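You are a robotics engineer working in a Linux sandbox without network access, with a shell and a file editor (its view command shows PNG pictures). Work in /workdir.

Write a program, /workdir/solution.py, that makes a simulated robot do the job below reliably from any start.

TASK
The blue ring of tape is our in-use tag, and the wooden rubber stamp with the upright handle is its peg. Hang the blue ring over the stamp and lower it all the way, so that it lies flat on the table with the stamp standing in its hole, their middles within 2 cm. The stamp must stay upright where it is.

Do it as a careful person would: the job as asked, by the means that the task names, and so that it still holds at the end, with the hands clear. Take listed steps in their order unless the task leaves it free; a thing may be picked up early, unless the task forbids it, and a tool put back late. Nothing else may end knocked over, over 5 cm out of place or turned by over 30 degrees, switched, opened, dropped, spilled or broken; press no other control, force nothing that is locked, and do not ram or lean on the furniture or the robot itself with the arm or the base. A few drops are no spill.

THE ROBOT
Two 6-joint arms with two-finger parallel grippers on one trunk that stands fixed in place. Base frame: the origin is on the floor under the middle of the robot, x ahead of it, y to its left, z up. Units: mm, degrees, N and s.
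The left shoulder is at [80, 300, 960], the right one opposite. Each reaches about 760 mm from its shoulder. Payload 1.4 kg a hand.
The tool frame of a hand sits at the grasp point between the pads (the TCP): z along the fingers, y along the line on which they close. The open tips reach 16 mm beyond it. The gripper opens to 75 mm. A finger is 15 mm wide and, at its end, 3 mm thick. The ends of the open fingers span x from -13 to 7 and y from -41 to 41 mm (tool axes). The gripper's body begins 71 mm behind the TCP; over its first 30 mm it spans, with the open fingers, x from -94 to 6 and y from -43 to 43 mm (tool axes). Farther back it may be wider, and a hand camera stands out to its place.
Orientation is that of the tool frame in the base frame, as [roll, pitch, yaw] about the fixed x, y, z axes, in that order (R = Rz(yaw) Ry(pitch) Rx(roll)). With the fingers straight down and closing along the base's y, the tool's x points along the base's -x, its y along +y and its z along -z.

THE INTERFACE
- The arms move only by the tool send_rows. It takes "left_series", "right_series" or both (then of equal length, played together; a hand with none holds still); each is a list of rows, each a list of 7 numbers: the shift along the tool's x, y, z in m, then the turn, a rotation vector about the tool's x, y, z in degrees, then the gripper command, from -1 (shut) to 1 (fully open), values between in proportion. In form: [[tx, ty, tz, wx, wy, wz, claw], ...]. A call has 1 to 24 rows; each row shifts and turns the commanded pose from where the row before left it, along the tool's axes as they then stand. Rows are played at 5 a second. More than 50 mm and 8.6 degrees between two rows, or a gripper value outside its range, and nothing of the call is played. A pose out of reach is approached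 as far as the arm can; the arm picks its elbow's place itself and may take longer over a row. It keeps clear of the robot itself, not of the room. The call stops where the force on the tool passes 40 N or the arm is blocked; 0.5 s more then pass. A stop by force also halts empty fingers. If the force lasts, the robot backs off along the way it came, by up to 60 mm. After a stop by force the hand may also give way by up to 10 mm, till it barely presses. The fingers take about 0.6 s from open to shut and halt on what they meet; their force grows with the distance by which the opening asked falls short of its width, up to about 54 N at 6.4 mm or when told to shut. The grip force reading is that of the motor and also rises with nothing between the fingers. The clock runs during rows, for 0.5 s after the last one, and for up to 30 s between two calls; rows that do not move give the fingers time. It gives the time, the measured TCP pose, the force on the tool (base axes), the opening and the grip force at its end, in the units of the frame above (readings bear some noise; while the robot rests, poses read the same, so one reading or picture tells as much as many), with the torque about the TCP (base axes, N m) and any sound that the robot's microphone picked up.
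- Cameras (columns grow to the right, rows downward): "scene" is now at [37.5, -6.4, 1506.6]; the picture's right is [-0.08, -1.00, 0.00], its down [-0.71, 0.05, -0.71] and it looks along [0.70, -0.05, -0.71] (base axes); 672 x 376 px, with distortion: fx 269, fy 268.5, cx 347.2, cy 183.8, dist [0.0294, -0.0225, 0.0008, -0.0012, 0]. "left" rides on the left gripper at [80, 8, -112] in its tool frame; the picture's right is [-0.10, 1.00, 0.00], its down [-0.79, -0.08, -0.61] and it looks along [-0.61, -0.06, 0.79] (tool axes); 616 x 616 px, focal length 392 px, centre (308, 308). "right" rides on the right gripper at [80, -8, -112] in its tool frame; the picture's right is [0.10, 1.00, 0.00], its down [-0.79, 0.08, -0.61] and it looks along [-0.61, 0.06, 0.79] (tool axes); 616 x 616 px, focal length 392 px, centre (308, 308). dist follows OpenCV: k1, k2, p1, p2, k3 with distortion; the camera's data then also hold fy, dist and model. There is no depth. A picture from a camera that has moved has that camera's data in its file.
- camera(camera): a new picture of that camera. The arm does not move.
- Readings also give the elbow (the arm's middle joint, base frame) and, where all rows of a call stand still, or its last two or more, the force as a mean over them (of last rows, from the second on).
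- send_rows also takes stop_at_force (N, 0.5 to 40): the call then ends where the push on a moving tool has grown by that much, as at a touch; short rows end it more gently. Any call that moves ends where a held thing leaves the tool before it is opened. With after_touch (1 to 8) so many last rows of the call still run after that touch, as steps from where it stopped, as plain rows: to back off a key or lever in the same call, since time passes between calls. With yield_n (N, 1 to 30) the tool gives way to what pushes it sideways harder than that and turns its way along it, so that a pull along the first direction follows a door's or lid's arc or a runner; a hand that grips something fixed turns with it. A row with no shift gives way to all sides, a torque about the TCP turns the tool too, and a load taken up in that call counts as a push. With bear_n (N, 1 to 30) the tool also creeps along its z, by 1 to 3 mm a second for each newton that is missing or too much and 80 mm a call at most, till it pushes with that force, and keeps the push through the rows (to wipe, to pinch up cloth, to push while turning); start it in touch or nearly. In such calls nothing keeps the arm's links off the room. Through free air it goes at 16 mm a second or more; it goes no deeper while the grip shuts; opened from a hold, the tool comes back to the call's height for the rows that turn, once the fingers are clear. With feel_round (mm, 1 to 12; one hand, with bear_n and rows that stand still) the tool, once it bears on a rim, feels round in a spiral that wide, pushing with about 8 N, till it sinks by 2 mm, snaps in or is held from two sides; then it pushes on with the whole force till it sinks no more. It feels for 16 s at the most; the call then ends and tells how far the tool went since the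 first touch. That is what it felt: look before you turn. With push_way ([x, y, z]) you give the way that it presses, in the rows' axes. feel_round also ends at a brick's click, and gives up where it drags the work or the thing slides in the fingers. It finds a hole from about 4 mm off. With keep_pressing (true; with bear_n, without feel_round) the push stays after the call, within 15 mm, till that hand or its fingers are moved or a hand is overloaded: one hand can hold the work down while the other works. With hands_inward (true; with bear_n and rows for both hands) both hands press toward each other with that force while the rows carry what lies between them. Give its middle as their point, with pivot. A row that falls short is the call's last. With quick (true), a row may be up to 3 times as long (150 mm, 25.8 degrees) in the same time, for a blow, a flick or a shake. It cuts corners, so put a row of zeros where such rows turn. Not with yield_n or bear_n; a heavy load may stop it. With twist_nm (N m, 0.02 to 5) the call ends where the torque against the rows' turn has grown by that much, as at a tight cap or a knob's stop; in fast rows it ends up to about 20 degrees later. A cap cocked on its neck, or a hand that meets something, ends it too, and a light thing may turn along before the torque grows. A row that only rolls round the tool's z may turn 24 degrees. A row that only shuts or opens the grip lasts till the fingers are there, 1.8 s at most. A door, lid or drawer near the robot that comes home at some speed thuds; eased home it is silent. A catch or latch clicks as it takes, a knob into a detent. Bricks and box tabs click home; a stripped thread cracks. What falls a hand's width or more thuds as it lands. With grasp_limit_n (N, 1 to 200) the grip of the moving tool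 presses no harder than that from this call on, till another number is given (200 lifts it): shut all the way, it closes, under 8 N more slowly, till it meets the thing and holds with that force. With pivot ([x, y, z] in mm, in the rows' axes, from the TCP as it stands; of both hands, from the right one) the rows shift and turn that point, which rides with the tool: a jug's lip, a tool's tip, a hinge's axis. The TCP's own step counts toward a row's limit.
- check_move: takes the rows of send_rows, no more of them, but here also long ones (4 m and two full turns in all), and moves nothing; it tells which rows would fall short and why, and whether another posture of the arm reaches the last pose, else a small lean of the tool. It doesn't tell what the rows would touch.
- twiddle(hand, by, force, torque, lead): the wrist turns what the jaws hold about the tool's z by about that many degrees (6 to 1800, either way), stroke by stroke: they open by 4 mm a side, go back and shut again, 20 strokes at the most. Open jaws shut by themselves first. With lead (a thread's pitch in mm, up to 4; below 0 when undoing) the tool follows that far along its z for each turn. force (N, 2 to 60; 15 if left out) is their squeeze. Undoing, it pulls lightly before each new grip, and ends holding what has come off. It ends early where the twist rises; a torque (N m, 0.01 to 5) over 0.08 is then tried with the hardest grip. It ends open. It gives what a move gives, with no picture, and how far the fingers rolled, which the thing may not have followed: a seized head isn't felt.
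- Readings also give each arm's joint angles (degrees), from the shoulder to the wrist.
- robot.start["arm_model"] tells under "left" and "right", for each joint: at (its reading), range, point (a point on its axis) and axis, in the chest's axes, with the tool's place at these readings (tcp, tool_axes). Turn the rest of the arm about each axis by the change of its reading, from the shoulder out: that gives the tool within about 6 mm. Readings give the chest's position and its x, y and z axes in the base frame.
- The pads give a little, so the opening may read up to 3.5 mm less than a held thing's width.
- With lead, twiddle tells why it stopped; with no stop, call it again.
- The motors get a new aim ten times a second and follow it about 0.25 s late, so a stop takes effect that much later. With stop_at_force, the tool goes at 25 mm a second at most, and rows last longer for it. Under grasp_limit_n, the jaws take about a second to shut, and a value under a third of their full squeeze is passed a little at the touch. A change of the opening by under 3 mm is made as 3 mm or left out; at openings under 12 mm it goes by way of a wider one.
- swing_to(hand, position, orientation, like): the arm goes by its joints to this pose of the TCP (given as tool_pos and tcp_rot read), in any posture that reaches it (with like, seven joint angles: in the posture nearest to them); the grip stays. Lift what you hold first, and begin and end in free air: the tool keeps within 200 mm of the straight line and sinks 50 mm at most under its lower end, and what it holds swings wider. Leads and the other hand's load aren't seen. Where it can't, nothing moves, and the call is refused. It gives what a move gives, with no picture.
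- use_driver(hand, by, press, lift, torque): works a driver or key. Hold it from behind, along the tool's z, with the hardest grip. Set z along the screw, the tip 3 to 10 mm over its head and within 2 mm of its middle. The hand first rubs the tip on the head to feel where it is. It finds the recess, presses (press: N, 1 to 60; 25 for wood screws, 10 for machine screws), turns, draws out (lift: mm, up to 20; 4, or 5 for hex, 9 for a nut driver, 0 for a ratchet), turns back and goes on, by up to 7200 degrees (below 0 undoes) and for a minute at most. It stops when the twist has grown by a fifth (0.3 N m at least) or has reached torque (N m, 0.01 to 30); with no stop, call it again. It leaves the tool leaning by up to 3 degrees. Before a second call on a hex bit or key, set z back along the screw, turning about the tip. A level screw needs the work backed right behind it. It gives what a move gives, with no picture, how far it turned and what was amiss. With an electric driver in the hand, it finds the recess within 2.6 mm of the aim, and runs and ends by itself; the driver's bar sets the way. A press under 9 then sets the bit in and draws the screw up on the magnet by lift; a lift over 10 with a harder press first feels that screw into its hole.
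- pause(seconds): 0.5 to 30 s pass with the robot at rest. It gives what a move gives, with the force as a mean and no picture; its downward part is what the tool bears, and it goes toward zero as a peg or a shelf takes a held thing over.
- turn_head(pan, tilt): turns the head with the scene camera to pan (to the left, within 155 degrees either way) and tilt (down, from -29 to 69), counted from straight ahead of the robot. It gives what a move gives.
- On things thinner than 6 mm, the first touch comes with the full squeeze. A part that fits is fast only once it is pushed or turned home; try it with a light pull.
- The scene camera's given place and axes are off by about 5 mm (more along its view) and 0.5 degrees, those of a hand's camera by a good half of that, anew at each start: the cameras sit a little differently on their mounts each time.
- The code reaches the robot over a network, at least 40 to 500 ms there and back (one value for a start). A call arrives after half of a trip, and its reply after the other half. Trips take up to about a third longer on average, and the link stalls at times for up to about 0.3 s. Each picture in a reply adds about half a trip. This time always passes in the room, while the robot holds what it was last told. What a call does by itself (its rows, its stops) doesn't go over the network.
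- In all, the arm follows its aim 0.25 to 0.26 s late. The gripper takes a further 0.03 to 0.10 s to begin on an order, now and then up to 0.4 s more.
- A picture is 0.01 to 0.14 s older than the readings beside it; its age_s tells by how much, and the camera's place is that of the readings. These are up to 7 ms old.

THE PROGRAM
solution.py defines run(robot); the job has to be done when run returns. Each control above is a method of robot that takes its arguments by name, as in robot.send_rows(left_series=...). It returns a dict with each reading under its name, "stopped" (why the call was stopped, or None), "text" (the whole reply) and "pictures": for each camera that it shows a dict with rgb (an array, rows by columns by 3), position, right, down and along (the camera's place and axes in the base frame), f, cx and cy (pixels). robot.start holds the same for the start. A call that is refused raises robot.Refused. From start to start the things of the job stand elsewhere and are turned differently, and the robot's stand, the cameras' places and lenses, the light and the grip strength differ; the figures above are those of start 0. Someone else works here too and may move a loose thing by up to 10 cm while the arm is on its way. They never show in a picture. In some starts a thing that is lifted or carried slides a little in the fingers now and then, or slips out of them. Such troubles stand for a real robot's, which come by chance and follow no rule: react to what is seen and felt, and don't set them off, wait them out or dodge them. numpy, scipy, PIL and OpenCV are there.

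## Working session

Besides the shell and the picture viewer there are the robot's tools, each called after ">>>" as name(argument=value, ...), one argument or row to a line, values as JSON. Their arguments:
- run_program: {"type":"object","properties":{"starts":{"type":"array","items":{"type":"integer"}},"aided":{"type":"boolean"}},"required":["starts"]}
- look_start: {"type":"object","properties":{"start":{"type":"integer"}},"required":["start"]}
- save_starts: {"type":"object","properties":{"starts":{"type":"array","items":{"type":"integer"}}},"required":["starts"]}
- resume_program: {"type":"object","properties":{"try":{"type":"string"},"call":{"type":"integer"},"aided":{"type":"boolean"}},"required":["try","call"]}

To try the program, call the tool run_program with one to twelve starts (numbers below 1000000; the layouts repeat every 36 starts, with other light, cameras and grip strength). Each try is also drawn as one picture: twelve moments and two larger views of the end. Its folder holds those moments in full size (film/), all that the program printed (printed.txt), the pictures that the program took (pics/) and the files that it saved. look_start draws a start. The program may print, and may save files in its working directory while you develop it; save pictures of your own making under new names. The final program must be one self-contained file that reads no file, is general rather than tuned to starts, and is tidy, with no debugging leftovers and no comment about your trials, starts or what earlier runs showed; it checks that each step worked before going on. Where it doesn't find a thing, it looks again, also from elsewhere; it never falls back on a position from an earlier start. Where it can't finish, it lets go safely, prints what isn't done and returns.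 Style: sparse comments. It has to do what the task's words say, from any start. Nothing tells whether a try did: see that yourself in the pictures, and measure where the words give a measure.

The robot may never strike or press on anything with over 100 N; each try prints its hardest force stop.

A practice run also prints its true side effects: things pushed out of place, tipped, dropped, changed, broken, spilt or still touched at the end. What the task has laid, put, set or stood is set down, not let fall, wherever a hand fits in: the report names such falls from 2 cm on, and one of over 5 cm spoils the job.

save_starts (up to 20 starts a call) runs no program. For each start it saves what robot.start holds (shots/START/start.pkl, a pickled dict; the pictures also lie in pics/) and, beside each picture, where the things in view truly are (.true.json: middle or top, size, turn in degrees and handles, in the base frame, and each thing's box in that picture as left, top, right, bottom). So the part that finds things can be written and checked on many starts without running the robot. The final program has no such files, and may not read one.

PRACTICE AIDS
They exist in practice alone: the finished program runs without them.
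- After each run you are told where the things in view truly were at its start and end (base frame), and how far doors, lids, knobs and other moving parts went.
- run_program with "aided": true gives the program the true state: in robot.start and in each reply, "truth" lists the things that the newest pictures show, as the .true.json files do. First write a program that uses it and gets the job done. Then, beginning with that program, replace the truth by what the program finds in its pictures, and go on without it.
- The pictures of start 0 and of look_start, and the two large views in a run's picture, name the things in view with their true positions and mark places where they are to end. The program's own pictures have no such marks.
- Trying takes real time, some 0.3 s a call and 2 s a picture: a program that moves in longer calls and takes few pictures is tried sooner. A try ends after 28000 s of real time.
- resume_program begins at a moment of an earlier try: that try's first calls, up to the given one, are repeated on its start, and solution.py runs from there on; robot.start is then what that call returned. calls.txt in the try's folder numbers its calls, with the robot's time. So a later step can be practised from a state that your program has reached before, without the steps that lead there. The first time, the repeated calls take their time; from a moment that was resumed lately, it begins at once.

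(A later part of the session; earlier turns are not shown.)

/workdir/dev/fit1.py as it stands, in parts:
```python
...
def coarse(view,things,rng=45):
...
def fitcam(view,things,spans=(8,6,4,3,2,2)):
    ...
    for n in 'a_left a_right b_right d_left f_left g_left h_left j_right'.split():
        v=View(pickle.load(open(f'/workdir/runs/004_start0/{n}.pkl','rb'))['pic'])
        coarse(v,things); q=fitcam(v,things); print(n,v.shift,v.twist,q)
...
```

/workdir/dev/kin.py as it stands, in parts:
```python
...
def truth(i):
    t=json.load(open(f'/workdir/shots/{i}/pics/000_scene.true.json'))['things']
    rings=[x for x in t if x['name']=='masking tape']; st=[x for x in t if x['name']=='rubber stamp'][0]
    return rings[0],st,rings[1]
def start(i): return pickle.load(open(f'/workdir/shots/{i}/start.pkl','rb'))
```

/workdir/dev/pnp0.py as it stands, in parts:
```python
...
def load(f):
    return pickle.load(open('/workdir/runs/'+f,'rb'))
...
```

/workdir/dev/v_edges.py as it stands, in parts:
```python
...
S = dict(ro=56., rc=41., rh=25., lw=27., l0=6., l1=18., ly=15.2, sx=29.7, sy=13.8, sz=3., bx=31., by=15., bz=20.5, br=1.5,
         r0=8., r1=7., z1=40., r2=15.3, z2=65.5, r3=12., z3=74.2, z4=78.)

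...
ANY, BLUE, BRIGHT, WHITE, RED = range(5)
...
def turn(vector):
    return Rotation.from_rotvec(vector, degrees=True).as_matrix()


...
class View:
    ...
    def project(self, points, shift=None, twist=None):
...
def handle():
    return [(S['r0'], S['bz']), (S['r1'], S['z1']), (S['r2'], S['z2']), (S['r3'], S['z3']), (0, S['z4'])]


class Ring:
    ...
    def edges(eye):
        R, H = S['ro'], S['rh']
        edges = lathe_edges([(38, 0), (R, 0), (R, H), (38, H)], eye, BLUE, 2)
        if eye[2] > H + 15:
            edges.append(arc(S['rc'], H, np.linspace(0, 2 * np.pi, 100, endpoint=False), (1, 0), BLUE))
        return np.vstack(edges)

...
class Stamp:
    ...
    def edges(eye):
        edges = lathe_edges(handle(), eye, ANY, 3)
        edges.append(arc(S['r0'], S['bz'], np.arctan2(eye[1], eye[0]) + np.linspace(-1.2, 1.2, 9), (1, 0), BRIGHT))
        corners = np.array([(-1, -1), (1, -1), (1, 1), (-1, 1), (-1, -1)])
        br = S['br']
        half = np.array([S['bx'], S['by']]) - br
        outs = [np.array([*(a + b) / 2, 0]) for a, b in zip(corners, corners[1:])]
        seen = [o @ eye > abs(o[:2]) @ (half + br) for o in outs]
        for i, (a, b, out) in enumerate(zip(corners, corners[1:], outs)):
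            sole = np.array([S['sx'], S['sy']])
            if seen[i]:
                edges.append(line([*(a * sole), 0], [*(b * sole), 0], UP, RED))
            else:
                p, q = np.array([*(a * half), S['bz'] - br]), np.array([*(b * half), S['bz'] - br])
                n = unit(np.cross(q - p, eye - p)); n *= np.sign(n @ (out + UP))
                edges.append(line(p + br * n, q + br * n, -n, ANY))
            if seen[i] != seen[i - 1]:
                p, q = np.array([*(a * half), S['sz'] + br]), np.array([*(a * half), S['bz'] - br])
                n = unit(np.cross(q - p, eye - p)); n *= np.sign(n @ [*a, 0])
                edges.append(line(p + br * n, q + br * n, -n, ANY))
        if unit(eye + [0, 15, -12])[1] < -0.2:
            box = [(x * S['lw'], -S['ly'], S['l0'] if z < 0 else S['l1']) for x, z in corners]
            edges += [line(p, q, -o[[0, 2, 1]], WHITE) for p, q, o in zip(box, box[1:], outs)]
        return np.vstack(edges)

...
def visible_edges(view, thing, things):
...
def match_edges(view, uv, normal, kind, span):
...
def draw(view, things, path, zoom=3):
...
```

View /workdir/view/a.png

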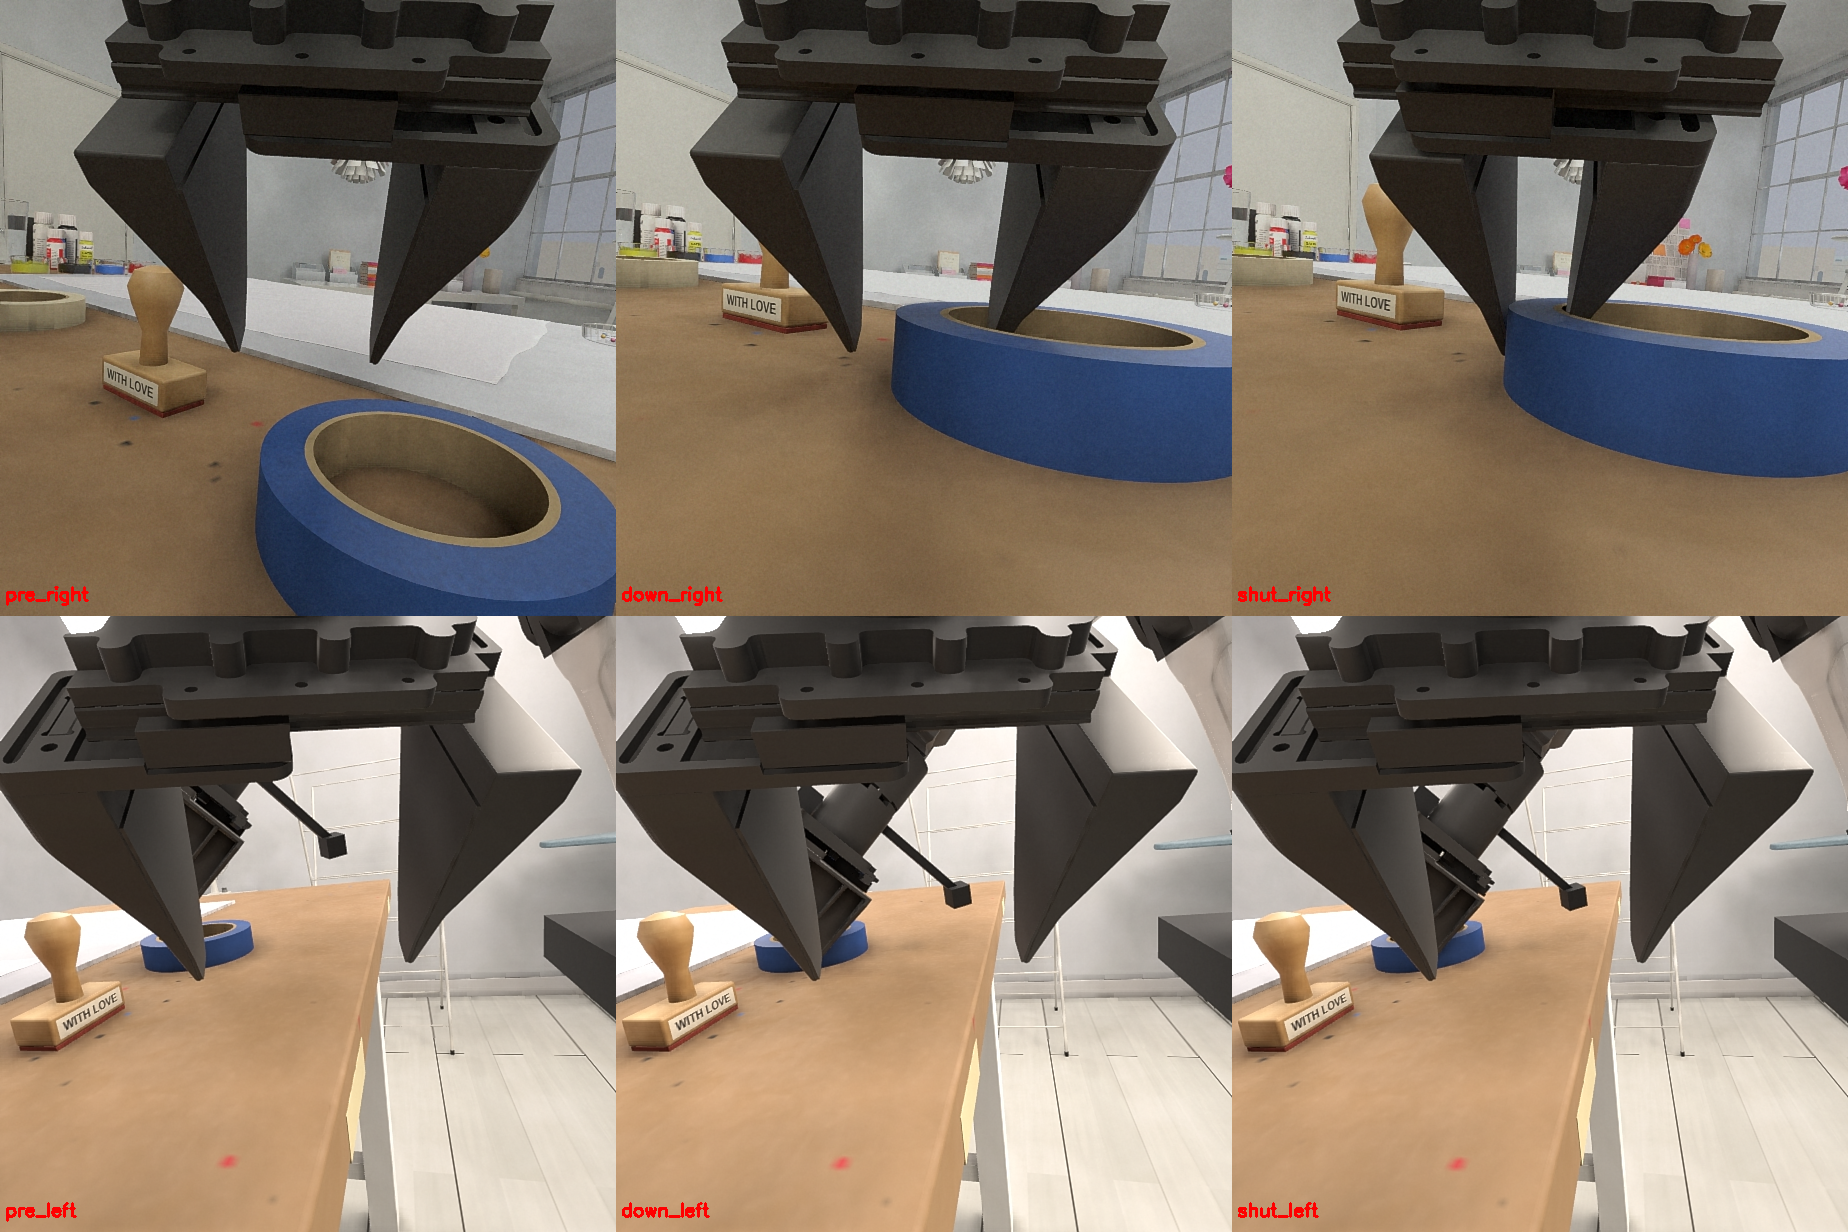

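View /workdir/view/b.png

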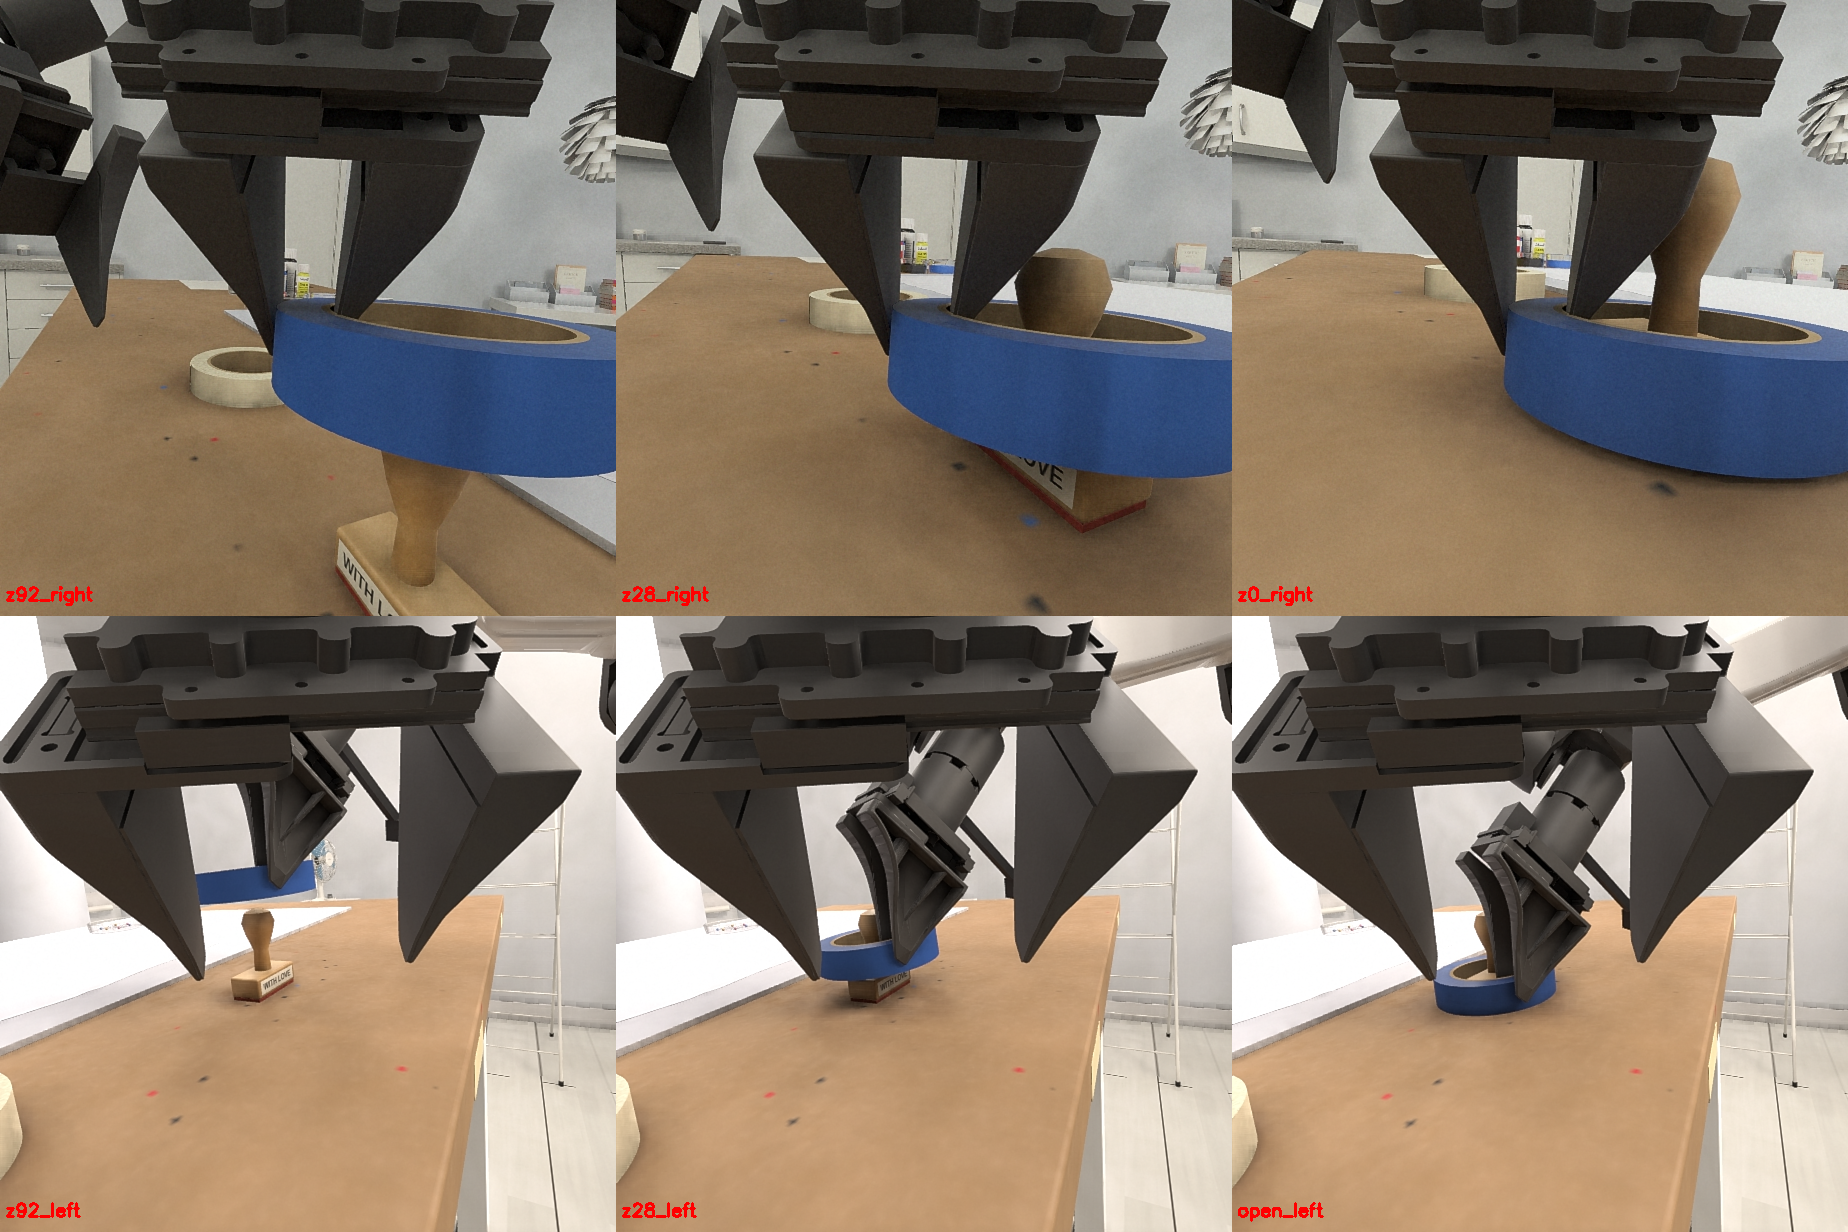

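```bash
cd /workdir/dev; python3 - <<'EOF'
import re
s=open('v_edges.py').read()
s=s.replace("r2=15.3, z2=65.5,","rm=12.8, zm=55., r2=15.3, z2=65.5, r5=6., z5=77.,")
s=s.replace("(S['r1'], S['z1']), (S['r2'], S['z2']), (S['r3'], S['z3']), (0, S['z4'])","(S['r1'], S['z1']), (S['rm'], S['zm']), (S['r2'], S['z2']), (S['r3'], S['z3']), (S['r5'], S['z5']), (0, S['z4'])")
s=s.replace("eye, ANY, 3)","eye, ANY, 4)")
open('v_edges.py','w').write(s)
EOF
cat > calib.py <<'EOF'
from fit1 import *
from scipy.spatial import cKDTree
import v_edges
S=v_edges.S
things=[Ring([572,-164,900]),Stamp([576,-1,900],turn([0,0,-90]))]
names=['004_start0/'+n for n in 'a_right f_left g_left h_left j_right'.split()]+['005_start0/'+n for n in 'cu0_left cu1_left cu2_left cu3_left cu4_left pre_right pre_left shut_right'.split()]
V=[]
for n in names:
    v=View(pickle.load(open(f'/workdir/runs/{n}.pkl','rb'))['pic'])
    if n.endswith('shut_right'): continue
    coarse(v,things); q=fitcam(v,things); print(n,v.shift,v.twist,q); V.append(v)
keys=[k for k in S if k not in('ro','z4','z5x')]
for it in range(4):
    rows=[];rhs=[]
    n=len(keys)+2+6*len(V)
    for vi,v in enumerate(V):
        for ti,t in enumerate(things):
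            p,uv,nn,k=visible_edges(v,t,things); m,w=match_edges(v,uv,nn,k,2)
            d=((uv-m)*nn).sum(1); w=w/(1+(d/.4)**2); P=p@t.axes.T+t.pos
            Jm=np.zeros((len(d),n))
            for j,key in enumerate(keys):
                if (key in('rc','rh'))!=(ti==0): continue
                S[key]+=.05
                e=t.edges((v.pos+v.shift-t.pos)@t.axes); S[key]-=.05
                dist,idx=cKDTree(e[:,:3]).query(p)
                Jm[:,j]=((v.project(e[idx,:3]@t.axes.T+t.pos)-uv)*nn).sum(1)/.05*(dist<.12)
            if ti==0:
                for j in range(2): Jm[:,len(keys)+j]=((v.project(P+np.eye(3)[j]*.01)-uv)*nn).sum(1)/.01
            for j in range(6):
                x=np.r_[v.shift,v.twist]; x[j]+=.01
                Jm[:,len(keys)+2+6*vi+j]=((v.project(P,x[:3],x[3:])-uv)*nn).sum(1)/.01
            rows.append(Jm*np.sqrt(w)[:,None]); rhs.append(-d*np.sqrt(w))
    A=np.vstack(rows); b=np.concatenate(rhs)
    x=np.linalg.solve(A.T@A+np.eye(n)*.3,A.T@b)
    for j,key in enumerate(keys): S[key]+=x[j]
    things[0].pos[:2]+=x[len(keys):len(keys)+2]
    for vi,v in enumerate(V):
        d=x[len(keys)+2+6*vi:][:6]; v.shift=v.shift+d[:3]; v.twist=v.twist+d[3:]
    print(np.std(b),things[0].pos,{k:round(float(v),2) for k,v in S.items()})
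ims=[draw(v,things[1:],None,4) for v in V[2:10]]
H=max(i.shape[0] for i in ims);W=max(i.shape[1] for i in ims)
ims=[cv2.copyMakeBorder(np.ascontiguousarray(i),0,H-i.shape[0],0,W-i.shape[1],0) for i in ims]
cv2.imwrite('/workdir/view/a.png',np.vstack([np.hstack(ims[:3]),np.hstack(ims[5:8])]))
EOF
python3 calib.py
```

```text
004_start0/a_right [ 4.27 -1.31 -1.46] [-0.87 -0.28  1.27] (np.float64(0.981651376146789), np.float64(0.1382815259820015))
004_start0/f_left [-2.95 -5.5  -1.87] [ 1.59 -0.19  1.83] (np.float64(0.8117443868739206), np.float64(0.208073525183177))
004_start0/g_left [-3.94 -6.27 -2.72] [1.31 0.22 2.27] (np.float64(0.9336823734729494), np.float64(0.22605930279939845))
004_start0/h_left [-5.94 -6.02 -0.85] [2.04 0.19 1.8 ] (np.float64(0.8263888888888888), np.float64(0.21548651029732263))
004_start0/j_right [ 2.03 -3.73 -1.33] [-1.21  0.38  1.32] (np.float64(0.9616055846422339), np.float64(0.13678514851280038))
005_start0/cu0_left [-3.   -6.89 -2.73] [ 0.93 -0.22  2.2 ] (np.float64(0.9311827956989247), np.float64(0.20793146733405377))
005_start0/cu1_left [-6.51 -7.83 -2.76] [ 1.46 -0.14  1.9 ] (np.float64(0.9602763385146805), np.float64(0.2226272698259249))
005_start0/cu2_left [-6.78 -6.21 -1.93] [1.92 0.67 1.91] (np.float64(0.8782608695652174), np.float64(0.23420819494482795))
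005_start0/cu3_left [-4.09 -6.14 -3.13] [ 1.41 -0.27  2.03] (np.float64(0.9690189328743546), np.float64(0.19610130617070803))
005_start0/cu4_left [ 2.15 -3.93 -1.58] [1.43 0.78 0.52] (np.float64(0.6947368421052632), np.float64(0.19550783417707698))
005_start0/pre_right [ 4.95 -2.51 -1.3 ] [-0.91 -0.26  1.28] (np.float64(0.9656565656565657), np.float64(0.16772722273496415))
005_start0/pre_left [-4.71 -1.36 -0.67] [2.02 0.07 2.12] (np.float64(0.8414634146341463), np.float64(0.2524805212755297))
0.19142310154757616 [ 571.99 -163.94  900.  ] {'ro': 56.0, 'rc': 41.1, 'rh': 24.82, 'lw': 27.03, 'l0': 5.71, 'l1': 17.89, 'ly': 15.21, 'sx': 29.88, 'sy': 13.92, 'sz': 3.0, 'bx': 31.09, 'by': 14.95, 'bz': 20.78, 'br': 2.12, 'r0': 7.9, 'r1': 6.88, 'z1': 39.69, 'rm': 12.82, 'zm': 55.4, 'r2': 15.36, 'z2': 65.64, 'r5': 6.27, 'z5': 76.98, 'r3': 11.94, 'z3': 74.55, 'z4': 78.0}
0.16089305373041202 [ 572.02 -163.96  900.  ] {'ro': 56.0, 'rc': 41.12, 'rh': 24.8, 'lw': 27.05, 'l0': 5.7, 'l1': 17.92, 'ly': 15.23, 'sx': 29.9, 'sy': 13.92, 'sz': 3.0, 'bx': 31.04, 'by': 14.83, 'bz': 20.85, 'br': 2.03, 'r0': 7.9, 'r1': 6.83, 'z1': 39.61, 'rm': 12.87, 'zm': 55.72, 'r2': 15.39, 'z2': 65.74, 'r5': 6.38, 'z5': 77.04, 'r3': 11.92, 'z3': 74.73, 'z4': 78.0}
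0.15643936857926097 [ 572.05 -164.01  900.  ] {'ro': 56.0, 'rc': 41.12, 'rh': 24.82, 'lw': 27.06, 'l0': 5.72, 'l1': 17.95, 'ly': 15.24, 'sx': 29.9, 'sy': 13.92, 'sz': 3.0, 'bx': 31.0, 'by': 14.83, 'bz': 20.91, 'br': 1.95, 'r0': 7.91, 'r1': 6.82, 'z1': 39.62, 'rm': 12.91, 'zm': 55.91, 'r2': 15.41, 'z2': 65.83, 'r5': 7.39, 'z5': 77.13, 'r3': 11.92, 'z3': 74.85, 'z4': 78.0}
0.15688191351196296 [ 572.07 -164.03  900.  ] {'ro': 56.0, 'rc': 41.12, 'rh': 24.83, 'lw': 27.07, 'l0': 5.73, 'l1': 17.96, 'ly': 15.25, 'sx': 29.9, 'sy': 13.92, 'sz': 3.0, 'bx': 31.01, 'by': 14.81, 'bz': 20.92, 'br': 1.95, 'r0': 7.91, 'r1': 6.82, 'z1': 39.64, 'rm': 12.92, 'zm': 55.96, 'r2': 15.41, 'z2': 65.87, 'r5': 6.94, 'z5': 77.12, 'r3': 11.92, 'z3': 74.9, 'z4': 78.0}
```

View /workdir/view/a.png

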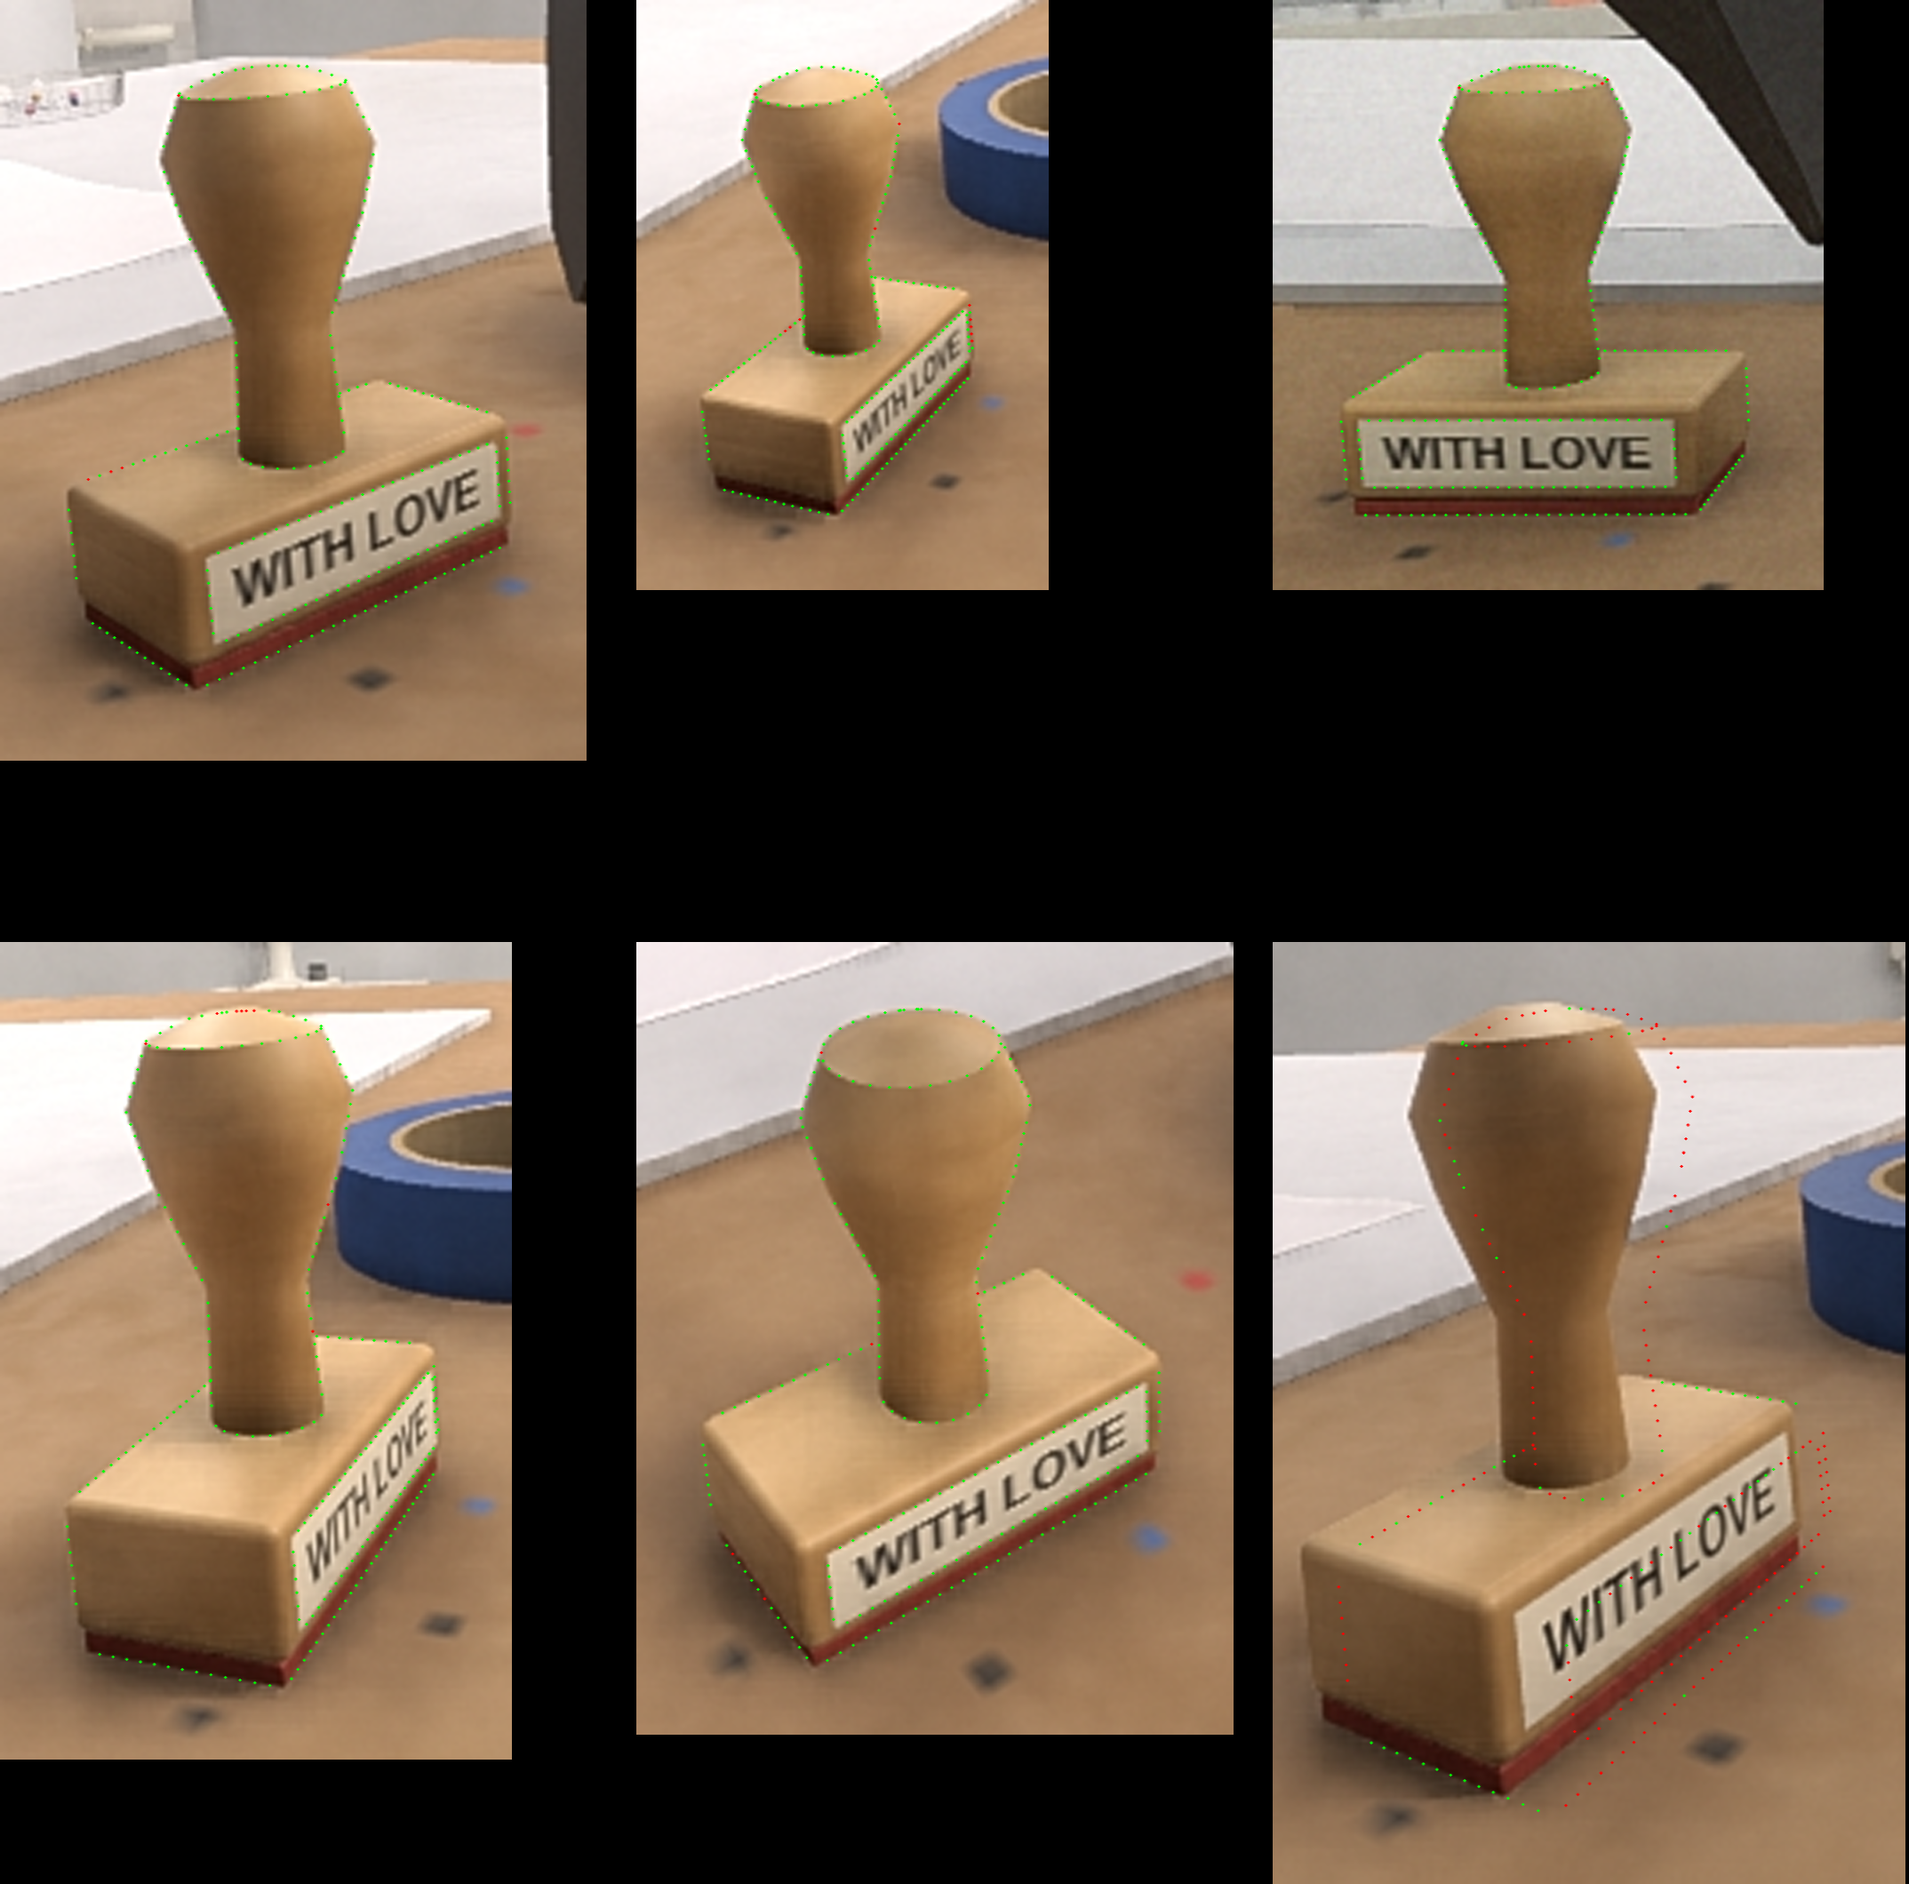

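```bash
cd /workdir/dev; cat > scene1.py <<'EOF'
from v_edges import *
from kin import start, truth
import time
np.set_printoptions(precision=2,suppress=True,linewidth=200)
TABLE=900.
HANDLE=np.array([(8,21),(6.9,39.7),(13,56),(15.5,66),(12,75),(3,78),(0,78)])
CORNERS = np.array([(-1, -1), (1, -1), (1, 1), (-1, 1)])
def paint(view,pos,axes):
    def slab(x,y,*zs): return np.array([(*(c*[x,y]),z) for c in CORNERS for z in zs])
    a=np.linspace(0,2*np.pi,12,endpoint=False)
    def drum(*prof): return np.array([(r*np.cos(t),r*np.sin(t),z) for r,z in prof for t in a])
    parts=[(slab(47,31,0),(160,120,85)),(slab(37,21,0),(130,95,68)),(slab(30,14,0,3),(105,45,38)),(slab(31,15,3,21),(165,128,82)),(slab(31,15,21),(205,163,110))]
    if ((view.pos-pos)@axes)[1]<-15:
        parts+=[(np.array([(x*27,-15,12+6*z) for x,z in CORNERS]),(185,178,162)),(np.array([(x*23,-15,12+2*z) for x,z in CORNERS]),(120,115,105))]
    parts+=[(drum(*HANDLE[:2]),(140,98,55)),(drum(*HANDLE[1:3]),(160,118,70)),(drum(*HANDLE[2:5]),(195,152,100)),(drum(HANDLE[4]),(222,180,125))]
    uvs=[view.project(p@axes.T+pos) for p,_ in parts]
    lo=np.floor(np.vstack(uvs).min(0)).astype(int)-1; size=np.ceil(np.vstack(uvs).max(0)).astype(int)+2-lo
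    canvas=np.zeros((size[1]*4,size[0]*4,4),np.uint8)
    for uv,(_,c) in zip(uvs,parts):
        cv2.fillConvexPoly(canvas,cv2.convexHull(np.round((uv-lo+.5)*4-.5).astype(np.int32)),(*c,255))
    im=cv2.GaussianBlur(cv2.resize(canvas,tuple(size),interpolation=cv2.INTER_AREA).astype(np.float32),(0,0),0.7)
    return im[...,:3]*255/np.maximum(im[...,3:],1),(im[...,3]>200).astype(np.uint8),lo
MIX=np.array([[.4,.45,.15],[1.2,0,-1.2]],np.float32)
def feat(rgb): return np.log(rgb+20)@MIX.T
def on_plane(view,uv,z):
    xy=cv2.undistortPoints(np.array(uv,float).reshape(-1,1,2),np.array([[view.focal[0],0,view.centre[0]],[0,view.focal[1],view.centre[1]],[0,0,1]]),view.dist)[:,0]
    d=np.c_[xy,np.ones(len(xy))]@view.axes
    return view.pos+d*((z-view.pos[2])/d[:,2:])
def spot(view,centre,radius,yaws):
    F=feat(view.smooth); out=[]
    for dx in np.arange(-radius,radius+1,120):
      for dy in np.arange(-radius,radius+1,120):
        pos=np.array([centre[0]+dx,centre[1]+dy,TABLE])
        if np.hypot(dx,dy)>radius+1: continue
        c=view.project(pos)
        if (c<0).any() or (c>F.shape[1::-1]).any(): continue
        w=np.abs(view.project(pos+65*np.c_[CORNERS,np.zeros(4)])-c).max(0).astype(int)+1
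        best=(-1,)
        for yaw in yaws:
            t,m,lo=paint(view,pos,turn([0,0,yaw]))
            a=np.maximum(lo-w,0); b=lo+w+m.shape[::-1]
            win=F[a[1]:b[1],a[0]:b[0]]
            if win.shape[0]<m.shape[0] or win.shape[1]<m.shape[1]: continue
            s=np.nan_to_num(cv2.matchTemplate(win,feat(t),cv2.TM_CCOEFF_NORMED,mask=m),nan=0,posinf=0,neginf=0)
            _,v,_,at=cv2.minMaxLoc(s)
            if v>best[0]: best=(v,on_plane(view,c+a+at-lo,TABLE)[0],yaw)
        if best[0]>0: out.append(best)
    return sorted(out,key=lambda b:-b[0])
if __name__=='__main__':
  for i in range(36):
    v=View(start(i)['pictures']['scene']); r,s,c=truth(i); t0=time.time()
    o=spot(v,r['centre'],480,range(0,360,20))
    good=[b for b in o if np.linalg.norm(b[1][:2]-s['centre'][:2])<30]; bad=[b for b in o if np.linalg.norm(b[1][:2]-s['centre'][:2])>=30]
    print(i,good and (round(good[0][0],2),good[0][1][:2]-s['centre'][:2],good[0][2]),'bad',round(bad[0][0],2),bad[0][1][:2].round(),round(time.time()-t0,1))
EOF
python3 scene1.py
```

```text
0 (0.84, array([3.73, 4.75]), 260) bad 0.69 [750.  61.] 4.1
1 (0.82, array([ 3.76, -0.69]), 280) bad 0.67 [ 592. -339.] 4.7
2 (0.84, array([1.15, 6.18]), 280) bad 0.67 [  79. -320.] 4.4
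3 (0.83, array([8.76, 6.45]), 280) bad 0.68 [773.  99.] 4.5
4 (0.83, array([-0.94, -6.73]), 260) bad 0.64 [750.   1.] 4.7
5 (0.83, array([ 2.24, -2.92]), 260) bad 0.67 [  98. -325.] 4.5
6 (0.82, array([-5.92, 15.87]), 280) bad 0.67 [ 597. -225.] 4.6
7 (0.82, array([-13.67,   1.12]), 100) bad 0.68 [ 903. -114.] 3.9
8 (0.81, array([-1.96, -0.48]), 280) bad 0.69 [ 928. -262.] 4.0
9 (0.82, array([3.7 , 1.85]), 260) bad 0.73 [ 939. -264.] 4.0
10 (0.84, array([ 3.41, -2.84]), 280) bad 0.67 [ 519. -243.] 4.3
11 (0.79, array([-8.1 ,  3.29]), 280) bad 0.66 [ 802. -119.] 4.7
12 (0.83, array([-11.59,  -4.  ]), 100) bad 0.68 [ 749. -134.] 4.0
13 (0.81, array([-5.88,  9.1 ]), 280) bad 0.65 [801.  98.] 3.8
14 (0.82, array([-6.05, -2.21]), 280) bad 0.63 [ 892. -204.] 4.8
15 (0.83, array([13.09,  1.27]), 260) bad 0.68 [809.  11.] 4.2
16 (0.83, array([-11.96,   4.82]), 280) bad 0.69 [736.  59.] 4.5
17 (0.79, array([-2.13, -0.99]), 80) bad 0.67 [ 810. -143.] 4.3
18 (0.81, array([-4.17,  5.03]), 80) bad 0.69 [ 568. -344.] 4.8
19 (0.84, array([-5.61, -1.46]), 280) bad 0.67 [ 588. -376.] 5.1
20 (0.82, array([-4.11,  9.61]), 280) bad 0.69 [ 812. -135.] 4.9
21 [] bad 0.66 [526. 588.] 4.5
22 (0.84, array([-8.28, -0.75]), 280) bad 0.68 [ 309. -349.] 4.4
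23 (0.82, array([-12.51,  -4.38]), 260) bad 0.68 [ 303. -307.] 4.4
24 (0.84, array([ 3.61, -1.71]), 260) bad 0.69 [1000. -175.] 4.2
25 (0.79, array([-0.15,  6.46]), 100) bad 0.68 [1023.  -50.] 4.6
26 (0.77, array([ 6.32, -1.77]), 260) bad 0.71 [ 847. -303.] 4.5
27 (0.82, array([-8.66, -2.99]), 260) bad 0.68 [ 874. -266.] 4.5
28 (0.84, array([-4.49, -1.66]), 280) bad 0.68 [ 869. -125.] 4.9
29 (0.78, array([ 8.58, -3.75]), 260) bad 0.69 [ 100. -330.] 4.9
30 (0.84, array([-7.71, -6.3 ]), 260) bad 0.66 [739.  50.] 4.5
31 (0.83, array([2.17, 2.33]), 280) bad 0.67 [ 890. -255.] 4.4
32 (0.84, array([ 3.08, -3.54]), 280) bad 0.69 [1131. -106.] 4.0
33 (0.84, array([-5.76,  0.54]), 280) bad 0.65 [ 508. -235.] 4.5
34 (0.84, array([-9.13,  4.76]), 280) bad 0.7 [  85. -321.] 5.5
35 (0.83, array([-0.34, -8.92]), 280) bad 0.69 [  96. -327.] 4.8
```

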